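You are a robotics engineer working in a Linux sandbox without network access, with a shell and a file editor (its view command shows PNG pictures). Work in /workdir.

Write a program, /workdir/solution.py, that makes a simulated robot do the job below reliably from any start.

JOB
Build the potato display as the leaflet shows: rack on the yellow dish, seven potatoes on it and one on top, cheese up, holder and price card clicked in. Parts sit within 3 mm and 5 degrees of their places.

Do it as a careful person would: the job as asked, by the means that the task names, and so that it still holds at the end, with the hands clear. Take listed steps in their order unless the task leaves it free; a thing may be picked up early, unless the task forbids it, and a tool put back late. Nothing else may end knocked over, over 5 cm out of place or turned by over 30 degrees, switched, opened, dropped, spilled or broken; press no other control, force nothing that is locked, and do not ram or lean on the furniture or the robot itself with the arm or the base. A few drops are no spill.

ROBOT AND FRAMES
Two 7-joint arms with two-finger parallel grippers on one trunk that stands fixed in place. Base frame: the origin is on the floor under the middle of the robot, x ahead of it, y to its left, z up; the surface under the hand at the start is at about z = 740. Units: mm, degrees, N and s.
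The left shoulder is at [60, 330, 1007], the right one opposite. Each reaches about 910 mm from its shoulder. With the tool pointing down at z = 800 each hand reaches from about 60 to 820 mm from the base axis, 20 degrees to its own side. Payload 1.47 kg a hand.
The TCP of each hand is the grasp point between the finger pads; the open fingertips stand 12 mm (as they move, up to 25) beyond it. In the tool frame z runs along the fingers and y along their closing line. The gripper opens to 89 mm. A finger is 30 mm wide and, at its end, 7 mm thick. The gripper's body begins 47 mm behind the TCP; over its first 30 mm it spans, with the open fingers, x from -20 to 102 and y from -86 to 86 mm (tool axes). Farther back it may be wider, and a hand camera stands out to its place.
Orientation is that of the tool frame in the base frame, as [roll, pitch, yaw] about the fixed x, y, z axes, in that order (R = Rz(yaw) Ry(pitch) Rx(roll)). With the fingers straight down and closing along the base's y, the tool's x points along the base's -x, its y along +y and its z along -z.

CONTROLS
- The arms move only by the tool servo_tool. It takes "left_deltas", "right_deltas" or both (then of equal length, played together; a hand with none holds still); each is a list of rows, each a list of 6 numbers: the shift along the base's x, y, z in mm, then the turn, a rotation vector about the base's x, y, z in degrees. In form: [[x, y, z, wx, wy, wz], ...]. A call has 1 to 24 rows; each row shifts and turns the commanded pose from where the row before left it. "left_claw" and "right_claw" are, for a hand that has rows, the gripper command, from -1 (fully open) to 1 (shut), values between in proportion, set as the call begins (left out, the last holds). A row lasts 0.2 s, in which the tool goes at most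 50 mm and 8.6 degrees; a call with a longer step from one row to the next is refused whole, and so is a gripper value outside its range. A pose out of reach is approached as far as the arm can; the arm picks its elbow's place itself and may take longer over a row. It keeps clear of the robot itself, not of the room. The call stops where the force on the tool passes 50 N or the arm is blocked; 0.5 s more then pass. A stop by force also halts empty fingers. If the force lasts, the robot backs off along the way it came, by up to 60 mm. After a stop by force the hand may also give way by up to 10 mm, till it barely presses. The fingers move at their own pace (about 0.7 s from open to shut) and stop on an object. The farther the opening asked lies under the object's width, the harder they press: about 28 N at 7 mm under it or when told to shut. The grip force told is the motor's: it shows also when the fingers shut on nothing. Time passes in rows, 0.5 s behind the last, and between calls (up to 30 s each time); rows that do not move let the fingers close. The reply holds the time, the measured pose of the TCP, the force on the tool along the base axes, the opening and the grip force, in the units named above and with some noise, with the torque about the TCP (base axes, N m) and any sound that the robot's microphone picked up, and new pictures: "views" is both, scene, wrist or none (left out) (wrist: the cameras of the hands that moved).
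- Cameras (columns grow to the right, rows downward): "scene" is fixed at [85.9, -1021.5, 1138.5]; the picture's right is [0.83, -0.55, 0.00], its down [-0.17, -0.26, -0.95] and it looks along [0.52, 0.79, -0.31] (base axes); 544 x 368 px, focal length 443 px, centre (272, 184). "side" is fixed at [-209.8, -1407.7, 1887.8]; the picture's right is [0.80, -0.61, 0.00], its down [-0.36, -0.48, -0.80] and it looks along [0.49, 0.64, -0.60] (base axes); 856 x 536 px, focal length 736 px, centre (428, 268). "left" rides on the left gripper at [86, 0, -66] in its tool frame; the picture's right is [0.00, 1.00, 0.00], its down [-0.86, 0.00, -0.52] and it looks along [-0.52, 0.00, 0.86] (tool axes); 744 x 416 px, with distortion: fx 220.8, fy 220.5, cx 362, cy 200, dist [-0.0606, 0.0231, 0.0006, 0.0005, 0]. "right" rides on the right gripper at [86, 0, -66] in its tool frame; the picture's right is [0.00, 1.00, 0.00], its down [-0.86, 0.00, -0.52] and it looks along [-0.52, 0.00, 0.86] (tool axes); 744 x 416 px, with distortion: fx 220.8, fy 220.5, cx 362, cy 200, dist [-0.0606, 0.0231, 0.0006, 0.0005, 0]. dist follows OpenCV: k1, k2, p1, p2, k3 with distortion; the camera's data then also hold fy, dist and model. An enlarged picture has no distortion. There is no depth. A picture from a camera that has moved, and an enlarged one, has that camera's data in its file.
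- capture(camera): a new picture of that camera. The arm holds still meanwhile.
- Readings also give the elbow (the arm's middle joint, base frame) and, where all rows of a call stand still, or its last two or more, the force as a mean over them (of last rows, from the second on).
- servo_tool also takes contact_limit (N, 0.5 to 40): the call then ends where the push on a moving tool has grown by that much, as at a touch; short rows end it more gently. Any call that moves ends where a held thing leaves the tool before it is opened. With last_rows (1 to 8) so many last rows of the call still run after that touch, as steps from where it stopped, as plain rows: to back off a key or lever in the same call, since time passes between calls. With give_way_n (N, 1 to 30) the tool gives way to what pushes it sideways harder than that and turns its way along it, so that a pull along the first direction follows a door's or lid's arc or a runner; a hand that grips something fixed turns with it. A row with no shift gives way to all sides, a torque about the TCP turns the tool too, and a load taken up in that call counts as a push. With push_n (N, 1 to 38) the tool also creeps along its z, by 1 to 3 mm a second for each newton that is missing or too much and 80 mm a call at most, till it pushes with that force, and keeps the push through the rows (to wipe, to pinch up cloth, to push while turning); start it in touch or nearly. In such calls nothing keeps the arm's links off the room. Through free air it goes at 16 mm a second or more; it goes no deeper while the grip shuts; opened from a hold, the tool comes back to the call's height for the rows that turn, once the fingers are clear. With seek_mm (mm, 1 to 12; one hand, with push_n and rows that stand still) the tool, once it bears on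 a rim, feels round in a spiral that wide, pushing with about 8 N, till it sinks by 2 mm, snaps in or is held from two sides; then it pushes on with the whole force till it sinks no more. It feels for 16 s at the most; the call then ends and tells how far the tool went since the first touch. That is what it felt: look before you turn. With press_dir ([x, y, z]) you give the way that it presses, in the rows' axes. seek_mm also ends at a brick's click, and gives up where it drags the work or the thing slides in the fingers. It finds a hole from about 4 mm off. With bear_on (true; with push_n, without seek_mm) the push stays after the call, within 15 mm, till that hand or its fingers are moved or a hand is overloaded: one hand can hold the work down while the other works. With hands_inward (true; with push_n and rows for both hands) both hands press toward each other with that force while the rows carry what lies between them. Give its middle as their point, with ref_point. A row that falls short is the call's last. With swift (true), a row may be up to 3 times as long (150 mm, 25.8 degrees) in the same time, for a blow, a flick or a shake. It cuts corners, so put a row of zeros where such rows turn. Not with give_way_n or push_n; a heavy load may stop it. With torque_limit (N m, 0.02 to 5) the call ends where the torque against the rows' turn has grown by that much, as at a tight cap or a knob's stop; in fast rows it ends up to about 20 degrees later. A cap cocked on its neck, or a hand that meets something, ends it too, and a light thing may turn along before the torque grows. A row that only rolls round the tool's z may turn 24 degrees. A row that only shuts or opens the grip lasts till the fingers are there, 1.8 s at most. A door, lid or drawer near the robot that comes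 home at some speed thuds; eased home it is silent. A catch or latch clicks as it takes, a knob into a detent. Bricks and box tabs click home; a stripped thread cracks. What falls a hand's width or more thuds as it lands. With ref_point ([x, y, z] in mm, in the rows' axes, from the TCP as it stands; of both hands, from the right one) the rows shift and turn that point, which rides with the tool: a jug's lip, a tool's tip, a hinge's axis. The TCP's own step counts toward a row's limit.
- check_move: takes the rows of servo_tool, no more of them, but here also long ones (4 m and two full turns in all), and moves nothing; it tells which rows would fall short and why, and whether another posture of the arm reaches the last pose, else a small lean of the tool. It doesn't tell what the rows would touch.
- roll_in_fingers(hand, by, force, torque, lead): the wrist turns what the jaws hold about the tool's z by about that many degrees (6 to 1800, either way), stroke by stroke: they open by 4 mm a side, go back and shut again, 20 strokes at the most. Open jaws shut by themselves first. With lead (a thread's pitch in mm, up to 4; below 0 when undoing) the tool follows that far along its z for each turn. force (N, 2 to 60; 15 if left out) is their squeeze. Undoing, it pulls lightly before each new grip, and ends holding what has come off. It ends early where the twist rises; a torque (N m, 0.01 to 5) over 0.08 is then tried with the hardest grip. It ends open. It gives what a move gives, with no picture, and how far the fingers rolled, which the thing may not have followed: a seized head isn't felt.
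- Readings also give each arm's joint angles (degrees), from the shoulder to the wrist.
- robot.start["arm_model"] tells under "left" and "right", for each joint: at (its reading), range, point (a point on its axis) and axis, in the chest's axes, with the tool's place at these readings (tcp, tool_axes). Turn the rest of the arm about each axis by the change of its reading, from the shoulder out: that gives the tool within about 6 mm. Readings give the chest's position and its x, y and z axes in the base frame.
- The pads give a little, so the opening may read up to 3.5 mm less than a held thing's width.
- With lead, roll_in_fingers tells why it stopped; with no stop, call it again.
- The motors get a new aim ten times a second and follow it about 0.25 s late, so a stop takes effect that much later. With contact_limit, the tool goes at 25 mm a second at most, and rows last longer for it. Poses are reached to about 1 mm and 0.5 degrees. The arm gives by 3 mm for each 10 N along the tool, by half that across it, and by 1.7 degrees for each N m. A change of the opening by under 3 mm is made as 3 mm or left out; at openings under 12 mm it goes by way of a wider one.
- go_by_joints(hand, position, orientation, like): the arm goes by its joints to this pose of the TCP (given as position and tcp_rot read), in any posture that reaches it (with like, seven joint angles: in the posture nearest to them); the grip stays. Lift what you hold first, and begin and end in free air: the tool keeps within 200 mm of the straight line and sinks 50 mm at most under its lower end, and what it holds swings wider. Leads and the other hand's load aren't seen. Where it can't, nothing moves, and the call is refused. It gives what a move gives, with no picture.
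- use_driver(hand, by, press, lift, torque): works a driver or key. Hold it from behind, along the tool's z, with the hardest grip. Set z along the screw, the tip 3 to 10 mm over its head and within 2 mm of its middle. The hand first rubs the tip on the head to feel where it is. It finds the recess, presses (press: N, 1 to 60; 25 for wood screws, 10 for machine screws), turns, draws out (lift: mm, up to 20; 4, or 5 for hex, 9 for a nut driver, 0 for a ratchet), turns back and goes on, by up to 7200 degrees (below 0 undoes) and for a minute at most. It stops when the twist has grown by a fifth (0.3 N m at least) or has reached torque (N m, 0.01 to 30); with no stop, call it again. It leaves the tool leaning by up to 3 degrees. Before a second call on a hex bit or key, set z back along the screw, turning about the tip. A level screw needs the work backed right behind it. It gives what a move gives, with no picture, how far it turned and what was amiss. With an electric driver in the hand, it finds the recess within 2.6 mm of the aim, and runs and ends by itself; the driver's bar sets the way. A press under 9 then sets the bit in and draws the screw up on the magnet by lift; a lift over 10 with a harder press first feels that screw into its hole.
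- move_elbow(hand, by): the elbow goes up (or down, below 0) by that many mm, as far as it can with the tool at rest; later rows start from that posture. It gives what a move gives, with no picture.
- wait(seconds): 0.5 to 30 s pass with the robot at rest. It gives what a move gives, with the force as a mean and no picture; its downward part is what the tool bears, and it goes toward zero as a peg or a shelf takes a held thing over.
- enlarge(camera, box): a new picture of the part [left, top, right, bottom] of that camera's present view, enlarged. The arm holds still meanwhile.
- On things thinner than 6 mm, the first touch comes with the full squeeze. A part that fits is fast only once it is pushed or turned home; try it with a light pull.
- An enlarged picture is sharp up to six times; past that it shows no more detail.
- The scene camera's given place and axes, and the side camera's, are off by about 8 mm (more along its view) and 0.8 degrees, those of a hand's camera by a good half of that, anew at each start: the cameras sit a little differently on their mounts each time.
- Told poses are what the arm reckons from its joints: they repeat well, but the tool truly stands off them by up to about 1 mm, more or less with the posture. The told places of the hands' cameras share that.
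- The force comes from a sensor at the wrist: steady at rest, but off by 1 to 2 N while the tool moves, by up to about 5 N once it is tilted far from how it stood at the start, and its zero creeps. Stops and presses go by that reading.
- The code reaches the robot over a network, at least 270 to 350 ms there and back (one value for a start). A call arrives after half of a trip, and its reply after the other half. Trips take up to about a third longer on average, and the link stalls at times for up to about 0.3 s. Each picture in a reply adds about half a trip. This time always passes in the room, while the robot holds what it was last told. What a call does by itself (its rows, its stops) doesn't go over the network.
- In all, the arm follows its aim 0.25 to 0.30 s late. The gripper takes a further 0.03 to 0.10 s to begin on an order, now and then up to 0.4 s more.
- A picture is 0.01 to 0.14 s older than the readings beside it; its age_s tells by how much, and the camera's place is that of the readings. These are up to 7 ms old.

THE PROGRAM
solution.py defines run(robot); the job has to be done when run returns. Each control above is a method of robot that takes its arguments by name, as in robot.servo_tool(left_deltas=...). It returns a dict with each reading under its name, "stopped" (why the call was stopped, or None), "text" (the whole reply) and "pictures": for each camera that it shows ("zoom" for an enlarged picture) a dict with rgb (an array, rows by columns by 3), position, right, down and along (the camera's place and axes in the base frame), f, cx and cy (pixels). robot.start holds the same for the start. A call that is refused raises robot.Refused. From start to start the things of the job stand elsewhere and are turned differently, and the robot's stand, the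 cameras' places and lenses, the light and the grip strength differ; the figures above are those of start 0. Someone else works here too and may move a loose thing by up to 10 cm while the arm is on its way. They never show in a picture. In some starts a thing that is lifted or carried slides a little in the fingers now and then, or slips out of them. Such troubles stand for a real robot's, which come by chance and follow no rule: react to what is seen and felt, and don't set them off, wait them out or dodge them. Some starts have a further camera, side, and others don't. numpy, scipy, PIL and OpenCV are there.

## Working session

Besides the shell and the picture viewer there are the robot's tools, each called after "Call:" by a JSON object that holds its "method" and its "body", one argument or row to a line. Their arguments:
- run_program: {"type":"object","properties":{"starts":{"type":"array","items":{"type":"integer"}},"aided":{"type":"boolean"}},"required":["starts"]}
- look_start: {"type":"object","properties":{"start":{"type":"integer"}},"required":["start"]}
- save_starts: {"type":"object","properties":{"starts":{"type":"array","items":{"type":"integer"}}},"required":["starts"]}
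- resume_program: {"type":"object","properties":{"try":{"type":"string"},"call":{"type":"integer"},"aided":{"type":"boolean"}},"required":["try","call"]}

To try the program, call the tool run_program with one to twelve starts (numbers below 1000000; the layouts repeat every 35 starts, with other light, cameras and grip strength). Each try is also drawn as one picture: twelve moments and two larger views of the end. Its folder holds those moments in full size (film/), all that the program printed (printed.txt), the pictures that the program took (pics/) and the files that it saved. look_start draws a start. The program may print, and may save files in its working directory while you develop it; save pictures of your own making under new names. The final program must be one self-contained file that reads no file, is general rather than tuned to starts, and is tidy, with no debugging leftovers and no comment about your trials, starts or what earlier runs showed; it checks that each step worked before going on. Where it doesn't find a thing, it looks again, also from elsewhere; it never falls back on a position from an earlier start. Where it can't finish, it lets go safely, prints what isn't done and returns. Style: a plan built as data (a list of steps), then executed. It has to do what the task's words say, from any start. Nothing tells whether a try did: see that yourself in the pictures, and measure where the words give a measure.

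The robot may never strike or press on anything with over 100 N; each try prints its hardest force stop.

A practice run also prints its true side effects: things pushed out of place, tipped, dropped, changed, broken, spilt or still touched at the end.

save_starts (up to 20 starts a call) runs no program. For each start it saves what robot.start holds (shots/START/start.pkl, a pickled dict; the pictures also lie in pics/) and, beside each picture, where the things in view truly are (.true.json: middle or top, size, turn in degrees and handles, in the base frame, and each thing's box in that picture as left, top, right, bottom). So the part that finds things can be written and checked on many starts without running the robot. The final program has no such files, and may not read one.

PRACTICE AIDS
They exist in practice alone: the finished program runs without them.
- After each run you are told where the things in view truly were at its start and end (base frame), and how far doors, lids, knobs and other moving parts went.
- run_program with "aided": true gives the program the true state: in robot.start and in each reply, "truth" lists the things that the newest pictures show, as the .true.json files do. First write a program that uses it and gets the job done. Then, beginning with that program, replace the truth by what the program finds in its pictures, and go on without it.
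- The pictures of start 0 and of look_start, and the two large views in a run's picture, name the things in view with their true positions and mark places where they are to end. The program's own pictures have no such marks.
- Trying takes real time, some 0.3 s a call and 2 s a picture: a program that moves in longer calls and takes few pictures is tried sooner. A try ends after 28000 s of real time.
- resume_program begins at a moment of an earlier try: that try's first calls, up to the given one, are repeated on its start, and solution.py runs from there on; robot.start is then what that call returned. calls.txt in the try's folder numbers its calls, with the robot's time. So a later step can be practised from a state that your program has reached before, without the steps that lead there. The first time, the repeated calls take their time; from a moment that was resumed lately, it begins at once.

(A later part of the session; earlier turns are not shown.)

```bash
cd /workdir/dev; cat p3_edges.py p4_sign.py
```

```text
# ---------------------------------------------------------------- fitting outlines to pictures

def outline(segments, spacing):
    """Points along straight segments, each with the direction of its segment."""
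    rows = []
    for start, end in np.array(segments, float):
        count = max(1, round(norm(end - start) / spacing))
        rows += [[*(start + (end - start) * (k + 0.5) / count), *(end - start) / norm(end - start)] for k in range(count)]
    return np.array(rows)


def loop(corners):
    return list(zip(corners, np.roll(corners, -1, 0)))


def wire_response(profiles):
    """High where a profile crosses something thin, be it lighter or darker than its ground."""
    ground = np.median(profiles, 1, keepdims=True)
    return gaussian_filter1d(norm(profiles - ground, axis=-1), 2.5, axis=1)


def whiteness(rgb):
    return rgb[..., 2]


def lightness(rgb):
    return 100 * np.log(rgb[..., 2] + 20)


def woodiness(rgb):
    return 200 * (rgb[..., 0] - rgb[..., 2]) / (rgb[..., 0] + rgb[..., 2] + 30)


def greyness(rgb):
    return -woodiness(rgb)


def blackness(rgb):
    return -60 * np.log(np.maximum(rgb.max(-1), 42))


def trace(view, pose, model, response, reach):
    """Looks across each point of a model for its line; returns those that are found, with pixel and normal."""
    points, along = apply(pose, model[:, :3]), model[:, 3:6] @ pose[:3, :3].T
    across = np.cross(points - view.pose[:3, 3], along)
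    across /= norm(across, axis=1, keepdims=True)
    step = max(0.25, reach / 16)
    offsets = np.arange(-16, 17) * step
    strip = points[:, None] + offsets[:, None] * across[:, None]
    profiles = np.mean([view.sample(view.rgb, strip + slide * along[:, None]) for slide in (-2, -1, 0, 1, 2)], 0)
    inside = np.isfinite(profiles).all((1, 2))
    strength = response(np.nan_to_num(profiles))
    best = (strength * np.exp(-0.5 * (offsets / reach) ** 2))[:, 1:-1].argmax(1) + 1
    before, peak, after = (strength[np.arange(len(best)), best + k] for k in (-1, 0, 1))
    offset = offsets[best] + step * np.clip((before - after) / np.minimum(2 * (before + after - 2 * peak), -1e-6), -1, 1)
    found = inside & (peak > 5) & (np.abs(offset) < 1.1 * reach)
    pixels = view.project(points + offset[:, None] * across)
    tangent = view.project(points + offset[:, None] * across + along) - pixels
    normal = tangent[:, ::-1] * (1, -1) / (norm(tangent, axis=1, keepdims=True) + 1e-9)
    size = np.abs(((view.project(points + across) - view.project(points)) * normal).sum(1)) + 1e-9
    return model[found, :3], pixels[found], (normal / size[:, None])[found], inside.sum()


def fit_outline(looks, pose, reaches, free):
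    """Fits a pose to looks (a view, a model and a response each); returns it with the share of the models that agrees."""
    free, share = [AXES.index(axis) for axis in free], 0
    for reach in reaches:
        traces = [(view, *trace(view, pose, model, response, reach)) for view, model, response in looks]

        def moved(change):
            values = np.zeros(6)
            values[free] = change
            return pose @ twist(values)

        def misfit(change):
            trial = moved(change)
            return np.concatenate([((view.project(apply(trial, points)) - pixels) * normal).sum(1)
                                   for view, points, pixels, normal, _ in traces] + [change * 0.05])

        fit = least_squares(misfit, np.zeros(len(free)), loss='cauchy', f_scale=reach / 4, max_nfev=12)
        pose = moved(fit.x)
        share = (np.abs(fit.fun[:-len(free)]) < 0.7).sum() / max(20, sum(t[-1] for t in traces))
    return pose, share


def drop_of(quality):
    return lambda profiles: -4 * gaussian_filter1d(quality(profiles), 1.5, axis=1, order=1)


def see_outline(looks, guesses, free, gap=2, least=0.5):
    """The pose near one of the guesses at which each look's quality drops across its model's outline, or None."""
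    score = 0
    for view, model, quality in looks:
        points = np.array([apply(guess, model[:, :3]) for guess in guesses])
        across = np.cross(points - view.pose[:3, 3], np.array([model[:, 3:] @ guess[:3, :3].T for guess in guesses]))
        across *= gap / norm(across, axis=-1, keepdims=True)
        image = cv2.GaussianBlur(quality(view.rgb), (0, 0), max(0.6, 0.5 * gap * view.scale(points[0].mean(0))))
        score += np.nansum(np.clip(view.sample(image, points - across) - view.sample(image, points + across), -25, 25), 1)
    looks = [(view, model, drop_of(quality)) for view, model, quality in looks]
    start = guesses[score.argmax()]
    pose, share = fit_outline(looks, start, (2 * gap, max(gap, 2), 2, 2), free)
    return pose if share > least and apart(pose, start) < 6 * gap else None


def nearby(pose, **ranges):
    """Poses round one, in steps along or about its own axes; each range is a span and a step."""
    steps = [np.arange(-span, span + 1e-6, step) for span, step in (ranges.get(axis, (0, 1)) for axis in AXES)]
    return [pose @ twist(values) for values in itertools.product(*steps)]


def peaks(score, count, gap):
    """The highest cells of a map, no two closer than the gap."""
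    score, found = np.nan_to_num(score, nan=-np.inf), []
    rows, columns = np.indices(score.shape)
    for _ in range(count):
        row, column = np.unravel_index(score.argmax(), score.shape)
        found.append((score[row, column], row, column))
        score[np.hypot(rows - row, columns - column) < gap] = -np.inf
    return found


def stand_out(image, inner, outer):
    """How far an image's mean under one stencil exceeds its mean under another, for each place."""
    known = np.isfinite(image).astype(np.float32)
    means = []
    for stencil in (inner, outer):
        stencil = stencil.astype(np.float32) / stencil.sum()
        total, cover = (cv2.filter2D(layer, -1, stencil, borderType=cv2.BORDER_CONSTANT)
                        for layer in (np.nan_to_num(image), known))
        means.append(np.where(cover > 0.5, total / np.maximum(cover, 0.5), np.nan))
    return means[0] - means[1]


def stencil_axes(radius, step, yaw=0):
    x, y = np.mgrid[-(radius // step):radius // step + 1, -(radius // step):radius // step + 1] * step
    cos, sin = np.cos(np.radians(yaw)), np.sin(np.radians(yaw))
    return x * cos + y * sin, y * cos - x * sin


def table_map(view, image, height, step):
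    """An image redrawn on a level plane over the work table."""
    return view.plan(image, level(*TABLE_MIDDLE, height), TABLE_HALF, step)


def table_point(row, column, step):
    return np.array(TABLE_MIDDLE) - TABLE_HALF + step * np.array([row, column])


# ---------------------------------------------------------------- seeing the block, the holder and the card

HOLDER_STAND, CARD_STAND = level(-57.5, 0, -22), level(57.5, 0, -22)
HOLDER_LYING = frame(turn('x', -88.5)) @ level(0, 0, -123)
CARD_LYING = frame(turn('x', -90)) @ level(0, 0, -35, 180)
CARD_CORNERS = np.array([(-45, 35, 0), (45, 35, 0), (45, -35, 0), (-45, -35, 0)], float)


def silhouette(box, eye, spacing=4):
    """The outline of a box (lowest and highest corner) as seen from a point; the box lies on the same side all round."""
    box, edges = np.array(box, float), []
    for axis, side in itertools.product(range(3), (0, 1)):
        if (eye[axis] - box[side, axis]) * (2 * side - 1) > 0:
            corners = [np.roll((side, u, v), axis) for u, v in ((0, 0), (1, 0), (1, 1), (0, 1))][::2 * side - 1]
            edges += loop(np.array([box[corner, range(3)] for corner in corners]))
    pairs = [(tuple(a), tuple(b)) for a, b in edges]
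    return outline([(a, b) for a, b in pairs if (b, a) not in pairs], spacing)


def hidden(points, box, eye):
    """Which points lie behind a box as seen from a point."""
    with np.errstate(divide='ignore'):
        cuts = (np.array(box, float)[:, None] - eye) / (points[:, :3] - eye)
    enter, leave = cuts.min(0).max(1), cuts.max(0).min(1)
    return (enter < leave) & (enter < 1)


def eye_in(view, pose):
    return apply(inv(pose), view.pose[:3, 3])


def block_model(view, pose):
    return silhouette(BLOCK, eye_in(view, pose), 6)


def bar_model(view, pose, lowest=0):
    edges = silhouette(BAR, eye_in(view, pose), 2)
    return edges[edges[:, 2] >= lowest]


def tip_model(view, pose):
    edges = silhouette(STEM, eye_in(view, pose), 1)
    return edges[edges[:, 2] < 4]


def holder_model(view, pose, lowest, box=BAR):
    """The bar's outline, and that of the stem above a height, which runs the other way as the stem is the lighter."""
    eye = eye_in(view, pose)
    bar, stem = silhouette(box, eye), silhouette(STEM, eye, 3)
    stem = stem[(stem[:, 2] >= lowest) & (stem[:, 2] < STEM[1][2] - 2) & ~hidden(stem, BAR, eye)]
    return np.r_[bar * (1, 1, 1, -1, -1, -1), stem]


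def card_model(view, pose, lowest):
    edges = silhouette(CARD, eye_in(view, pose), 3)
    return edges[edges[:, 2] >= lowest]


def spot_block(view):
    """Rough poses of wooden oblongs of the block's size, likeliest first."""
    wood, yaws, scores = table_map(view, np.clip(woodiness(view.rgb), 0, 70), BLOCK_Z - 7, 4), range(-174, 1, 6), []
    for yaw in yaws:
        x, y = np.abs(stencil_axes(160, 4, yaw)) - np.reshape(BLOCK[1][:2], (2, 1, 1))
        inner, outer = (x < -5) & (y < -4), (x < 35) & (y < 34) & ((x > 9) | (y > 14))
        scores.append(np.nan_to_num(stand_out(wood, inner, outer), nan=-1))
    return [level(*table_point(row, column, 4), BLOCK_Z, yaws[np.argmax(scores, 0)[row, column]])
            for value, row, column in peaks(np.max(scores, 0), 8, 30) if value > 12]


def beyond_block(block, points):
    """Level distance of points from the block."""
    return norm(np.maximum(np.abs(apply(inv(block), points)[..., :2]) - BLOCK[1][:2], 0), axis=-1)


def see_block(view, guess):
    guesses = nearby(guess, x=(28, 4), y=(28, 4), yaw=(12, 3))
    return see_outline([(view, block_model(view, guess), woodiness)], guesses, FLAT, gap=3, least=0.4)


def see_standing_holder(view, block):
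    guess = block @ HOLDER_STAND
    guesses = nearby(guess, x=(6, 1.5), y=(6, 1.5), yaw=(8, 4))
    return see_outline([(view, holder_model(view, guess, 26), lightness)], guesses, FLAT)


def see_set_holder(view, seat):
    """The holder near its seat, going by the black top of its bar; or None."""
    looks, light = [(view, bar_model(view, seat, BAR[1][2]), blackness)], view.rgb.max(-1)
    holder = see_outline(looks, nearby(seat, x=(4, 2), y=(8, 2), z=(12, 3)), FLAT + ('z',))
    top = view.plan(light, (seat if holder is None else holder) @ level(0, 0, BAR[1][2]), (40, 2), 1)
    return holder if np.median(top) < 0.6 * np.median(light) else None


def see_standing_card(view, block):
    """The card as it stands in its slot, square or askew; or None."""
    guess = block @ CARD_STAND
    looks = [(view, card_model(view, guess, 26), lightness)]
    card = see_outline(looks, nearby(guess, x=(6, 1.5), y=(6, 1.5), yaw=(8, 4)), FLAT, least=0.7)
    if card is None:
        guesses = nearby(guess @ level(0, 0, 50), x=(36, 3), z=(15, 3), pitch=(30, 6))
        card = see_outline(looks, [pose @ level(0, 0, -35) for pose in guesses], ('y',) + UPRIGHT, least=0.7)
    wood, face = (np.median(view.plan(woodiness(view.rgb), plane, (30, 12), 2)) for plane in (
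        block @ HOLDER_STAND @ level(0, 0, 22), (guess if card is None else card) @ frame(turn('x', 90), (0, 0, 50))))
    return card if face < wood / 2 else None


# ---------------------------------------------------------------- seeing a fallen holder or card

def spot_holder(view):
    """Rough poses of black oblongs of the size of the holder's bar."""
    light = table_map(view, view.rgb.max(-1), TABLE_Z + 5, 2).T
    contours = cv2.findContours((light < 0.5 * np.nanmedian(light)).astype(np.uint8), cv2.RETR_LIST, cv2.CHAIN_APPROX_SIMPLE)[0]
    return [level(*table_point(*middle, 2), TABLE_Z + 5, angle + 90 * np.argmax(size))
            for middle, size, angle in map(cv2.minAreaRect, contours) if 38 < max(size) < 60 and 3 < min(size) < 16]


def see_lying_holder(view, guess, block):
    """The pose of the bar of a fallen holder: z leaves its upper face, and y runs from the tip to the bar."""
    eye, stances = view.pose[:3, 3], [(0, 0)]
    if beyond_block(block, guess[:3, 3]) < 130:
        stances += [(0, -16), (0, -32), (0, -46), (0, -58), (14, 6), (28, 0), (28, 16), (45, 25)]
    for (rise, slope), yaw in itertools.product(stances, (0, 180)):
        start = shifted(guess, *(eye - guess[:3, 3]) * rise / (eye[2] - guess[2, 3])) @ twist((0, 0, 0, 0, 0, yaw))
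        lying = twist((0, 0, 0, slope, 0, 0)) @ HOLDER_LYING
        edges = holder_model(view, start @ lying, 40)
        looks = [(view, edges[edges[:, 2] < 113], lightness), (view, bar_model(view, start @ lying), blackness)]
        guesses = [pose @ lying for pose in nearby(start, x=(12, 3), y=(12, 3), yaw=(12, 3))]
        holder = see_outline(looks, guesses, AXES, least=0.82)
        if holder is not None:
            return holder @ inv(HOLDER_LYING)
    return None


def card_poses(view, hull):
    """Ways that a card may lie to show as a convex outline, each after its misfit: flat, or as its corners tell."""
    middle, size, angle = cv2.minAreaRect(view.on_plane(view.rays(hull), level(0, 0, TABLE_Z + 2)).astype(np.float32))
    yield norm(np.sort(size) - (70, 90)) / 6, level(*middle, TABLE_Z + 2, angle + 90 * np.argmax(size))
    corners = cv2.approxPolyDP(hull, 0.04 * cv2.arcLength(hull, True), True)
    for points in (CARD_CORNERS, np.roll(CARD_CORNERS, 1, 0)) if len(corners) == 4 else ():
        plain = (view.rays(corners) @ view.pose[:3, :3])[:, :2].copy()
        _, turns, shifts, errors = cv2.solvePnPGeneric(points, plain, np.eye(3), None, flags=cv2.SOLVEPNP_IPPE)
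        for spin, shift, error in zip(turns, shifts, errors.ravel()):
            pose = view.pose @ frame(cv2.Rodrigues(spin)[0], shift.ravel())
            yield error * norm(shift) + 20 * abs(apply(pose, points)[:, 2].min() - TABLE_Z) / norm(shift), pose


def may_lie(card, block):
    """Whether a card can rest so: about flat, or leaning on the block."""
    return tilt_of(card) < (55 if beyond_block(block, card[:3, 3]) < 55 else 15)


def spot_cards(view, block):
    """Rough poses of light things of the card's size that rest on the table or the block, best fit first."""
    light, fits = cv2.GaussianBlur(lightness(view.rgb), (0, 0), 1), []
    for rise in (12, 24, 36, 48):
        mask = cv2.morphologyEx((light > np.median(light) + rise).astype(np.uint8), cv2.MORPH_CLOSE, np.ones((5, 5)))
        hulls = map(cv2.convexHull, cv2.findContours(mask, cv2.RETR_LIST, cv2.CHAIN_APPROX_SIMPLE)[0])
        fits += [fit for hull in hulls if cv2.contourArea(hull) > 200 for fit in card_poses(view, hull)]
    return [pose for misfit, pose in sorted(fits, key=lambda fit: fit[0]) if misfit < 4 and may_lie(pose, block)]


def see_lying_card(view, guess, block):
    """The pose of the middle of a fallen card: z leaves its upper face, and y runs toward its title."""
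    for start in [pose @ CARD_LYING for pose in spot_cards(view, block) if apart(pose, guess) < 90][:6]:
        card = see_outline([(view, card_model(view, start, 0), lightness)], nearby(start, x=(4, 4), z=(4, 4)), AXES, least=0.7)
        if card is not None and may_lie(card @ inv(CARD_LYING), block):
            ends = [card @ inv(CARD_LYING) @ level(0, 0, 0, yaw) for yaw in (0, 180)]
            return min(ends, key=lambda end: view.plan(lightness(view.rgb), end @ level(0, 26, 0), (25, 3), 0.5).mean())
    return None


def see_table_edge(view):
    """A level pose on the table's front edge where a level hand has room beside the robot's stand; x points into the table."""
    edges = outline([((0, 50, 0), (0, -50, 0))], 3)
    guesses = nearby(level(*FREE_EDGE, TABLE_Z), x=(100, 2))
    return see_outline([(view, edges, lightness)], guesses, ('x', 'yaw'), gap=3, least=0.7)
```

```bash
cd /workdir/dev; cat dbg.py lib.py mk.sh res.sh; ls ../runs/044_start186 | head -40
```

```text
# ======== debugging hooks
import json as _json, functools as _ft, traceback as _tb, time as _time
from PIL import Image as _Image
np.set_printoptions(suppress=True, linewidth=200, precision=1)
TAG = ['x']
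DEBUG = {}
_fo = fit_outline
def fit_outline(*a):
    r = _fo(*a); DEBUG['share'] = r[1]; return r
_count = [0]
TRUTH = {}
_log = open('log.txt', 'w'); _trace = open('trace.txt', 'w')
def log(*a):
    print(*a, file=_log, flush=True)


class Spy:
    def __init__(self, robot):
        self.__dict__['r'] = robot
        self.__dict__['hands'] = {}
        self.__dict__['n'] = [0]

    def __getattr__(self, k):
        v = getattr(self.r, k)
        if not callable(v) or k == 'Refused':
            return v

        def call(**kw):
            out = v(**kw)
            self.n[0] += 1
            TRUTH['clock'], TRUTH['n'] = out.get('clock', TRUTH.get('clock')), self.n[0]
            if out.get('truth'):
                TRUTH['last'] = out['truth']
            for name, p in (out.get('pictures') or {}).items():
                cam = kw.get('camera', name)
                _count[0] += 1
                f = '%03d_%s_%s%s' % (_count[0], TAG[-1], cam[0], 'z' if name == 'zoom' else 'w')
                TRUTH['pic'] = f
                _Image.fromarray(p['rgb']).save(f + '.png', compress_level=1)
                d = {a: (b.tolist() if hasattr(b, 'tolist') else b) for a, b in p.items() if a != 'rgb'}
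                d['truth'] = out.get('truth')
                for n, h in self.hands.items():
                    d['h_' + n] = dict(tcp=h.read('position'), rot=h.read('tcp_rot'), width=h.read('width'), mount=h.mount.tolist(), load=None if h.load is None else h.load.tolist())
                d['cam'] = cam
                d['job'] = {a: getattr(JOB[0], a).tolist() for a in ('dish', 'rack', 'block', 'holder') if getattr(JOB[0], a, None) is not None}
                _json.dump(d, open(f + '.json', 'w'))
            if k == 'go_by_joints':
                log('    joints #%d %.0fs' % (self.n[0], out['clock']), kw['hand'], np.round(out[kw['hand'] + '_joint angles']).astype(int).tolist(), out[kw['hand'] + '_position'], out['stopped'])
            if k == 'servo_tool':
                n = 'left' if 'left_deltas' in kw else 'right'
                print(self.n[0], '%.0f' % out['clock'], TAG[-1], n[0], len(kw[n + '_deltas']), out[n + '_position'], out[n + '_tcp_rot'], 'F', out[n + '_contact_force'], 'w', out[n + '_width'], np.round(out[n + '_joint angles']).astype(int).tolist(), out['stopped'] and out['stopped'][:60], file=_trace, flush=True)
                notes = [l for l in out['text'].split('\n') if 'joints allow' not in l and not ('force on the tool changed' in l and TAG[-1] in ('setpotato', 'setrack', 'moveaside', 'drag', 'takelyingholder')) and not l.startswith(('left_', 'right_', 'chest', 'clock'))]
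                n = 'left' if 'left_deltas' in kw else 'right'
                q = np.round(out[n + '_joint angles']).astype(int).tolist()
                if abs(q[4]) > 140 or abs(q[6]) > 172:
                    if TRUTH.get('q') != q: notes.append('WRIST')
                    TRUTH['q'] = q
                notes = [n for n in notes if not n.startswith('stops so far')]
                if notes:
                    log('    ! #%d %s %.0fs %s' % (self.n[0], TAG[-1], out['clock'], n[0]), out[n + '_position'], out[n + '_contact_force'], out[n + '_width'], q, ' | '.join(notes)[:170])
            return out
        return call


def true(name, near=None):
    T = [t for t in TRUTH.get('last', []) if t['name'] == name]
    if near is not None:
        T.sort(key=lambda t: norm(np.array(t['centre']) - near[:3] + (0, 0, 20)))
    return T[0] if T else None


def brief(t):
    return '' if t is None else 'T(%d %d %d yaw %d tilt %d)' % (*t['centre'], t['yaw'], t['tilt'])


def show(P):
    return 'None' if P is None else '(%.1f %.1f %.1f yaw %.1f tilt %.1f)' % (*P[:3, 3], yaw_of(P), tilt_of(P))


def six(M):
    return np.round(np.r_[M[:3, 3], Rotation.from_matrix(M[:3, :3]).as_rotvec(degrees=True)], 1).tolist()


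def _tagged(name, f):
    @_ft.wraps(f)
    def g(*a, **k):
        TAG.append(name)
        try:
            return f(*a, **k)
        finally:
            TAG.pop()
    return g


for _n in ('find_dish', 'find_loose_rack', 'find_block', 'fetch_potato', 'fallen_potato', 'move_aside', 'take_potato', 'take_holder', 'line_up_holder', 'line_up_card', 'recover', 'click_in', 'find_fallen', 'drag', 'pinch_card', 'take_card', 'take_lying_holder', 'pick_up_holder'):
    setattr(Job, _n, _tagged(_n.replace('_', ''), getattr(Job, _n)))


def _told(name, thing):
    f = globals()[name]
    def g(*a, **k):
        DEBUG['share'] = -1
        r = f(*a, **k)
        P = r[0] if isinstance(r, tuple) else r
        extra = (0 if r[1] is None else len(r[1])) if isinstance(r, tuple) else '%.2f' % DEBUG['share']
        if name == 'see_outline' and TAG[-1] in ('finddish', 'findblock', 'findfallen'): return r
        log('   ', TRUTH.get('pic'), name, show(P), extra, brief(true(thing, None if P is None else P[:3, 3])) if thing else '')
        return r
    globals()[name] = g


for _n, _t in (('see_potato', 'cheese potato'), ('see_dish', 'square yellow dish'), ('see_rack', 'potato rack'), ('see_block', 'slotted block'), ('see_outline', None), ('see_lying_card', 'cheese potato price card'), ('see_lying_holder', 'card holder'), ('see_table_edge', None)):
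    _told(_n, _t)

_fd = see_face_down
def see_face_down(*a):
    r = _fd(*a); log('    FACEDOWN', TRUTH.get('pic'), show(r[0]) if r else None, '%.2f' % DEBUG['share'], brief(true('cheese potato', a[1][:3, 3]))); return r
_tp = Job.take_potato
def _take(self, potato, grip):
    log('    GRIP', show(potato), grip.hand.name, grip[1:])
    return _tp(self, potato, grip)
Job.take_potato = _take

_sm = solve_mount
def solve_mount(*a):
    r = _sm(*a); log('    mount', six(r[0]), show(r[1]), '%.2f' % r[2]); return r

_sh = Hand.seen_holding
def _seen(self, pose, name):
    before = self.load
    _sh(self, pose, name)
    log('    in hand', name, six(inv(before) @ self.load))
Hand.seen_holding = _seen

_ce = Job.close_enough
def _close(self, pose, place, *a):
    r = _ce(self, pose, place, *a)
    if pose is not None: log('    OFF', TAG[-1], six(inv(place) @ pose), r)
    return r
Job.close_enough = _close

def _tinit(self, complaint):
    Exception.__init__(self, complaint); log('  TROUBLE #%d' % TRUTH.get('n', 0), TAG, complaint)
Trouble.__init__ = _tinit

JOB = [None]
DROPS = []      # (name, condition(hand, pose), extra twist): practice drops, in order
_take2, _follow = Hand.take, Hand.follow
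def _take3(self, thing, least, most, name):
    _take2(self, thing, least, most, name); self.what = name
Hand.take = _take3
def _follow2(self, poses, **o):
    if DROPS and self.load is not None and getattr(self, 'what', None) == DROPS[0][0]:
        for k, p in enumerate(poses):
            if DROPS[0][1](self, p @ self.load):
                d = DROPS.pop(0); w = self.load_width
                _follow(self, poses[:k + 1], **o)
                if len(d) > 2: _follow(self, self.path(self.aim @ self.load @ twist(d[2]) @ inv(self.load), 20, 8, (0, 0, 0)))
                log('  DROP', d[0], show(self.aim @ self.load))
                self.send([[0] * 6] * 2, width=min(OPEN, w + 25)); self.send([[0, 0, 10, 0, 0, 0]] * 3); self.send([[0] * 6], width=max(0, w - 14))
                self.aim = self.pose
                return False
    return _follow(self, poses, **o)
Hand.follow = _follow2
def lifted(h): return lambda hand, p: p[2, 3] - hand.source[2, 3] >= h
def carried(d): return lambda hand, p: apart(p, hand.source) >= d
_init = Job.__init__
def _new(self, robot):
    _init(self, robot); JOB[0] = self; robot.hands.update(left=self.left, right=self.right)
Job.__init__ = _new


def _step(s):
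    def act(*a):
        log('ACT', s.name, '#%d %.0fs' % (TRUTH.get('n', 0), TRUTH.get('clock', 0)), 'R', np.round(JOB[0].right.read('joint angles')).astype(int).tolist(), np.round(JOB[0].right.read('elbow')).astype(int).tolist())
        return s.action(*a)
    def check(*a):
        r = s.check(*a)
        if r: log('DONE', s.name, '#%d %.0fs' % (TRUTH.get('n', 0), TRUTH.get('clock', 0)))
        return r
    return s._replace(check=_tagged(s.check.__name__.replace('_', ''), check), action=_tagged(s.action.__name__.replace('_', ''), act))
PLAN = [_step(s) for s in PLAN]

import pickle as _pk, base64 as _b64, copy as _cp
RESUME = None; EXTRA = {}; KEEP = 99; SHIFT = 0
_co = carry_out
def carry_out(job, step, troubles):
    k = ALL.index(step)
    st = {a: b for a, b in job.__dict__.items() if a not in ('left', 'right') and not isinstance(b, View)}
    for n in ('left', 'right'):
        h = getattr(job, n)
        st[n] = {a: b for a, b in h.__dict__.items() if a not in ('robot', 'reply', 'lens')}
        st[n]['lens'] = {a: b for a, b in h.lens.__dict__.items() if a != 'rgb'}
        st[n]['reply'] = {a: b for a, b in h.reply.items() if a not in ('pictures', 'truth')}
    _pk.dump((k, st), open('state_%02d_call%d.pkl' % (k, TRUTH.get('n', 0)), 'wb'))
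    return _co(job, step, troubles)
ALL = list(PLAN)

def _restored(self, robot):
    k, st = _pk.loads(_b64.b64decode(RESUME))
    for n in ('left', 'right'):
        h = Hand.__new__(Hand); h.__dict__.update(st[n]); h.robot = robot
        h.lens = View.__new__(View); h.lens.__dict__.update(st[n]['lens']); h.lens.rgb = np.zeros((416, 744, 3))
        st[n] = h
    self.__dict__.update(st); self.__dict__.update(EXTRA); JOB[0] = self; robot.hands.update(left=self.left, right=self.right)

_run = run
def run(robot):
    t = _time.time()
    if RESUME:
        Job.__init__ = _restored
        del PLAN[:_pk.loads(_b64.b64decode(RESUME))[0] + SHIFT]
        del PLAN[KEEP:]
    try:
        _run(Spy(robot))
    except Exception:
        log(_tb.format_exc()); print('CRASH', _tb.format_exc()[-300:])
    log('real %.0f s' % (_time.time() - t))
def once(n, f): return lambda hand, p: len(JOB[0].filled) >= n and f(hand, p)
def tumbles(robot_seed, count, first=0):
    g = np.random.default_rng(robot_seed)
    return [('potato', once(n, lifted(g.uniform(45, 110))), [0, 0, 0, *g.uniform(-22, 22, 2), 0]) for n in sorted(g.integers(first, 8, count))]

_dc = Job.drag_card
def _drag(self, card, stop, spin):
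    log('    DRAG to', np.round(stop[:2]), 'spin %.0f' % spin); return _dc(self, card, stop, spin)
Job.drag_card = _drag
import glob as _g, os as _o
for _f in sorted(_g.glob(_o.path.dirname(_o.path.abspath(__file__))+'/p[0-9]*_*.py')): exec(compile(open(_f).read(),_f,'exec'))
from util import load, sheet, truth
from PIL import Image
import time, json, glob, os
np.set_printoptions(suppress=True,linewidth=170,precision=2)
def tr(p,name,near=None):
    T=[t for t in (p.get('truth') or []) if t['name']==name]
    if near is not None: T.sort(key=lambda t:np.hypot(*(np.array(t['centre'][:2])-near[:2])))
    return T[0] if T else None
def tcp_of(p): return frame(Rotation.from_euler('xyz',p['rot'],degrees=True).as_matrix(),p['tcp'])
def draw(view,pts,im=None,col=(0,255,0),k=1):
    if im is None: im=cv2.resize(view.rgb.astype('u1'),None,fx=k,fy=k,interpolation=cv2.INTER_CUBIC)
    for u,v in (view.project(np.reshape(pts,(-1,3)))+0.5)*k-0.5:
        if -5<u<5000 and -5<v<5000: cv2.circle(im,(int(u*16),int(v*16)),14,col,-1,cv2.LINE_AA,4)
    return im
def lv(f):
    p=load(f); return p,View(p,np.array(p['h_'+p['cam']]['mount']) if 'cam' in p else np.eye(4))
def show(P): return 'None' if P is None else '(%.1f %.1f %.1f yaw %.1f tilt %.1f)' % (*P[:3, 3], yaw_of(P), tilt_of(P))
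def brief(t): return None if t is None else (t['centre'], t['yaw'], t['tilt'])
def pics(run,n): return sorted(glob.glob(f'../runs/{run}/*{n}*.json'))
_M={}
def mount9(s):
    """rough mount for run 009 from potato pictures and the truth"""
    if s not in _M:
        S=[]
        for f in pics(f'009_start{s}','pot?_[ad]'):
            p=load(f); v=View(p); T=tcp_of(p); t=tr(p,'cheese potato',T[:3,3])
            if t is None or np.hypot(*(np.array(t['centre'][:2])-T[:2,3]))>8: continue
            c=np.array(t['centre'])+[0,0,21]; P,pts,seen=see_potato(v,any_way_round(level(*c)),30)
            if P is not None: S.append((v,apply(level(*c,t['yaw'])@level(0.6,1.4,0),pts),seen))
        r=least_squares(lambda x:np.r_[np.concatenate([(v.project(X,v.told@twist(x))-u).ravel()/4 for v,X,u in S]),x[3:]*8],np.zeros(6))
        _M[s]=twist(r.x)
    return _M[s]
def l9(s,n):
    p=load(f'../runs/009_start{s}/{n}'); return p,View(p,mount9(s))
def grid(files,out,cols=2,w=744):
    ims=[Image.open(f).convert('RGB') for f in files]
    ims=[i.resize((w,int(i.height*w/i.width))) for i in ims]
    h=max(i.height for i in ims); rows=(len(ims)+cols-1)//cols
    S=Image.new('RGB',(cols*w,rows*h))
    for k,i in enumerate(ims): S.paste(i,((k%cols)*w,(k//cols)*h))
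    S.save(out)
#!/bin/sh
cd /workdir/dev
ORDER="p0_head.py p1_geom.py p2_potato.py p3_calib.py p3_edges.py p4_rack.py p4_sign.py p5_hand.py p5_moves.py p6_job.py p7_plan.py"
cat $ORDER "$@" > ../solution.py
python3 -m pyflakes ../solution.py 2>/dev/null | head; python3 -c "import ast;ast.parse(open('../solution.py').read())"; wc -l ../solution.py
#!/bin/sh
# res.sh RUN STEP : debug build that resumes from a saved state
cd /workdir/dev; f=$(ls ../runs/$1/state_$2_*.pkl); echo $f
./mk.sh dbg.py; echo "RESUME = '$(base64 -w0 $f)'" >> ../solution.py
001_lookfortray_lw.json
001_lookfortray_lw.png
002_calibrate_lw.json
002_calibrate_lw.png
003_calibrate_lz.json
003_calibrate_lz.png
004_calibrate_lz.json
004_calibrate_lz.png
005_calibrate_lz.json
005_calibrate_lz.png
006_calibrate_lz.json
006_calibrate_lz.png
007_calibrate_lz.json
007_calibrate_lz.png
008_calibrate_lz.json
008_calibrate_lz.png
009_calibrate_lw.json
009_calibrate_lw.png
010_calibrate_lz.json
010_calibrate_lz.png
011_calibrate_rz.json
011_calibrate_rz.png
012_calibrate_rz.json
012_calibrate_rz.png
013_calibrate_rz.json
013_calibrate_rz.png
014_calibrate_rz.json
014_calibrate_rz.png
015_calibrate_rz.json
015_calibrate_rz.png
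016_finddish_rw.json
016_finddish_rw.png
017_finddish_rz.json
017_finddish_rz.png
018_findlooserack_rw.json
018_findlooserack_rw.png
019_findlooserack_rz.json
019_findlooserack_rz.png
020_setrack_rw.json
020_setrack_rw.png
```

```bash
cd /workdir/runs/044_start186; awk '/ACT holder/{f=1} f' log.txt | cut -c1-210 | head -90
```

```text
ACT holder clicked in #741 1163s R [-9, -11, -2, 130, 10, 32, -18] [55, -331, 1305]
    135_finddish_rz see_dish (578.9 -114.1 810.6 yaw -85.1 tilt 0.0) 0.92 T(579 -114 776 yaw -85 tilt 0)
    135_finddish_rz see_rack (578.8 -114.0 814.5 yaw -85.0 tilt 0.5) 0.73 T(579 -114 820 yaw -85 tilt 0)
    136_findblock_rz see_block (728.4 -447.5 768.0 yaw -105.0 tilt 0.0) 0.90 T(728 -448 754 yaw -105 tilt 0)
    136_findblock_rz see_outline (741.5 -391.5 746.0 yaw -104.2 tilt 0.0) 0.87 
    137_takeholder_rw see_outline (741.0 -391.7 746.0 yaw -104.2 tilt 0.0) 0.92 
    139_lineupholder_rz see_outline (660.0 -155.0 872.2 yaw -85.3 tilt 1.1) 0.78 
    in hand holder [-0.3, 1.2, -0.6, 0.9, 0.6, -0.1]
    140_lineupholder_rw see_rack (578.6 -114.5 814.5 yaw -84.8 tilt 0.5) 0.81 T(579 -114 820 yaw -85 tilt 0)
    140_lineupholder_rw see_outline (686.6 -104.4 844.0 yaw -84.8 tilt 0.1) 0.68 
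    ! #772 clickin 1211s r [679.0, -105.0, 901.1] [-3.1, -1.8, 8.3] 11.8 [15, 25, 6, 106, -26, 23, 36] heard: snap
    141_finddish_rz see_dish (578.9 -113.9 810.6 yaw -85.1 tilt 0.0) 0.87 T(579 -114 776 yaw -85 tilt 0)
    141_finddish_rz see_rack (578.9 -113.7 814.4 yaw -85.0 tilt 0.5) 0.70 T(579 -114 820 yaw -85 tilt 0)
    142_holdersits_rz see_outline (687.7 -103.9 813.9 yaw -84.6 tilt 0.0) 1.00 
    OFF holdersits [-0.2, 1.8, -0.5, 0.0, 0.0, 0.3] True
DONE holder clicked in #782 1225s
ACT price card clicked in #782 1225s R [15, 11, 11, 101, -13, 50, 32] [161, -293, 1285]
    143_findblock_rz see_block (728.7 -447.4 768.0 yaw -104.9 tilt 0.0) 0.93 T(728 -448 754 yaw -105 tilt 0)
    143_findblock_rz see_outline (715.7 -503.9 746.0 yaw -105.2 tilt 0.0) 0.97 
    144_takecard_rw see_outline (729.0 -447.9 768.0 yaw -104.4 tilt 0.0) 0.80 
    145_lineupcard_lz see_outline (687.9 -105.9 818.5 yaw -84.6 tilt 0.4) 0.93 
    145_lineupcard_lz see_outline (686.5 -105.2 966.0 yaw -84.4 tilt 0.6) 0.75 
    in hand card [-0.2, 0.0, -1.6, 0.0, 0.0, 0.0]
    146_lineupcard_lz see_outline (687.9 -106.2 818.5 yaw -84.6 tilt 0.6) 0.93 
    146_lineupcard_lz see_outline (687.5 -104.5 952.6 yaw -84.9 tilt 0.7) 0.82 
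    in hand card [0.1, -0.0, -11.8, 0.0, 0.1, 0.0]
    147_lineupcard_lz see_outline (687.9 -106.0 818.5 yaw -84.6 tilt 0.4) 0.92 
    147_lineupcard_lz see_outline (687.6 -104.9 952.5 yaw -84.4 tilt 0.4) 0.76 
    in hand card [-0.5, 0.0, -4.4, 0.0, 0.1, 0.0]
    148_lineupcard_lz see_outline (687.9 -105.9 818.6 yaw -84.6 tilt 0.4) 0.92 
    148_lineupcard_lz see_outline (687.7 -105.1 952.5 yaw -84.7 tilt 0.5) 0.67 
    in hand card [0.4, -0.0, -6.9, 0.0, -0.4, 0.0]
    149_lineupcard_lz see_outline (687.9 -105.9 818.5 yaw -84.6 tilt 0.4) 0.92 
    149_lineupcard_lz see_outline (687.5 -105.2 952.6 yaw -84.5 tilt 0.4) 0.66 
    in hand card [-0.0, 0.0, -5.6, 0.0, -0.1, 0.0]
  TROUBLE #856 ['x', 'setcard', 'clickin'] the card does not click in
ACT price card clicked in #868 1365s R [-20, 45, -11, 52, 32, 91, -104] [285, -421, 1179]
    150_findblock_rz see_block (730.0 -447.6 768.0 yaw -104.6 tilt 0.0) 0.94 T(730 -448 754 yaw -105 tilt 0)
    150_findblock_rz see_outline (716.0 -501.7 746.0 yaw -104.7 tilt 0.0) 1.00 
    151_takecard_rw see_outline (730.9 -448.3 768.0 yaw -104.1 tilt 0.0) 0.80 
    152_lineupcard_lz see_outline (687.9 -105.9 818.1 yaw -84.6 tilt 0.6) 0.94 
    152_lineupcard_lz see_outline (687.6 -104.7 952.2 yaw -84.9 tilt 0.6) 0.84 
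    in hand card [0.8, -0.0, -15.0, -0.0, -0.2, -0.0]
    153_lineupcard_lz see_outline (688.0 -106.4 817.9 yaw -84.6 tilt 0.9) 0.92 
    153_lineupcard_lz see_outline (687.4 -104.3 952.1 yaw -84.4 tilt 0.6) 0.81 
    in hand card [0.2, -0.0, -5.0, -0.0, 0.4, -0.0]
    154_lineupcard_lz see_outline (688.0 -106.4 817.9 yaw -84.6 tilt 0.9) 0.92 
    154_lineupcard_lz see_outline (688.6 -103.6 951.4 yaw -84.9 tilt 0.9) 0.76 
    in hand card [0.2, -0.0, -5.3, -0.0, 0.2, -0.0]
    155_lineupcard_lz see_outline (688.0 -106.4 817.9 yaw -84.6 tilt 0.9) 0.92 
    155_lineupcard_lz see_outline (687.4 -104.7 952.1 yaw -84.5 tilt 0.7) 0.61 
    in hand card [-0.3, 0.0, -12.2, -0.0, 0.5, 0.0]
    156_lineupcard_lz see_outline (688.0 -106.4 817.9 yaw -84.6 tilt 0.9) 0.92 
    156_lineupcard_lz see_outline (687.8 -101.4 951.6 yaw -84.4 tilt 0.5) 0.69 
    in hand card [-3.2, -0.0, -4.9, -0.0, 0.5, -0.0]
    157_lineupcard_lz see_outline (688.0 -106.4 817.9 yaw -84.6 tilt 0.9) 0.92 
    157_lineupcard_lz see_outline (687.8 -103.9 951.8 yaw -84.4 tilt 0.6) 0.57 
    in hand card [1.0, -0.0, -12.1, -0.0, -0.1, -0.0]
  TROUBLE #953 ['x', 'setcard', 'clickin'] the card does not click in
ACT price card clicked in #965 1523s R [-19, 44, -10, 52, 31, 90, -104] [285, -418, 1181]
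    158_findblock_rz see_block (729.9 -447.5 768.0 yaw -104.8 tilt 0.0) 0.94 T(730 -448 754 yaw -105 tilt 0)
    158_findblock_rz see_outline (714.7 -505.5 746.0 yaw -104.8 tilt 0.0) 1.00 
    159_takecard_rw see_outline (730.7 -448.2 768.0 yaw -104.2 tilt 0.0) 0.82 
    160_lineupcard_lz see_outline (687.9 -106.1 818.3 yaw -84.6 tilt 0.8) 0.94 
    160_lineupcard_lz see_outline (687.2 -104.6 952.6 yaw -84.3 tilt 0.5) 0.84 
    in hand card [0.9, -0.0, -14.4, 0.0, -0.0, 0.0]
    161_lineupcard_lz see_outline (687.9 -106.0 818.3 yaw -84.6 tilt 0.7) 0.93 
    161_lineupcard_lz see_outline (687.3 -105.2 952.6 yaw -84.8 tilt 0.8) 0.69 
    in hand card [-0.1, -0.0, -11.6, -0.0, 0.4, 0.0]
    162_lineupcard_lz see_outline (687.9 -105.8 818.3 yaw -84.6 tilt 0.6) 0.93 
    162_lineupcard_lz see_outline (687.3 -104.8 952.5 yaw -84.4 tilt 0.5) 0.61 
    in hand card [-0.3, -0.0, -11.9, 0.0, 0.3, 0.0]
    163_lineupcard_lz see_outline (687.9 -106.1 818.3 yaw -84.6 tilt 0.7) 0.92 
    163_lineupcard_lz see_outline (686.8 -104.7 952.7 yaw -84.4 tilt 0.6) 0.55 
    in hand card [-0.5, -0.0, -11.6, 0.0, 0.4, 0.0]
    164_lineupcard_lz see_outline (687.9 -105.9 818.3 yaw -84.6 tilt 0.7) 0.93 
    164_lineupcard_lz see_outline (687.3 -104.2 952.4 yaw -84.9 tilt 0.9) 0.58 
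    in hand card [0.4, 0.0, -5.6, -0.0, -0.4, 0.0]
    165_lineupcard_lz see_outline (687.9 -105.9 818.3 yaw -84.6 tilt 0.7) 0.93 
    165_lineupcard_lz see_outline (689.0 -105.5 951.5 yaw -84.7 tilt 0.7) 0.54 
    in hand card [1.4, -0.0, -7.6, -0.0, 0.2, 0.0]
    166_lineupcard_lz see_outline (687.9 -106.1 818.2 yaw -84.6 tilt 0.8) 0.92 
    166_lineupcard_lz see_outline (686.7 -104.7 952.8 yaw -84.7 tilt 0.7) 0.52 
    in hand card [0.7, -0.1, -10.6, -0.0, -0.2, 0.0]
    ! #1050 lineupcard 1650s r [685.5, -100.3, 1095.1] [0.6, -0.6, 0.2] 1.9 [0, 55, 51, 24, -18, 100, -69] right hand out of reach, approached as far as the arm can: row 1 (row 1: the arm is stretched; short by
    ! #1053 lineupcard 1653s r [684.7, -101.4, 1095.9] [0.5, -0.7, 0.0] 1.9 [0, 54, 49, 26, -16, 100, -70] right hand out of reach, approached as far as the arm can: row 1 (row 1: the arm is stretched; short by
    ! #1056 lineupcard 1657s r [685.2, -101.7, 1097.1] [0.7, -0.9, 0.3] 1.9 [1, 55, 48, 24, -16, 101, -70] right hand out of reach, approached as far as the arm can: row 1 (row 1: the arm is stretched; short by
  TROUBLE #1058 ['x', 'setcard', 'clickin', 'lineupcard'] the right hand cannot get to where it should
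ACT price card clicked in #1069 1678s R [-44, 51, 43, 51, -7, 87, -88] [265, -479, 1163]
    167_findblock_rz see_block (729.3 -447.5 768.0 yaw -105.0 tilt 0.0) 0.84 T(729 -448 754 yaw -105 tilt 0)
```

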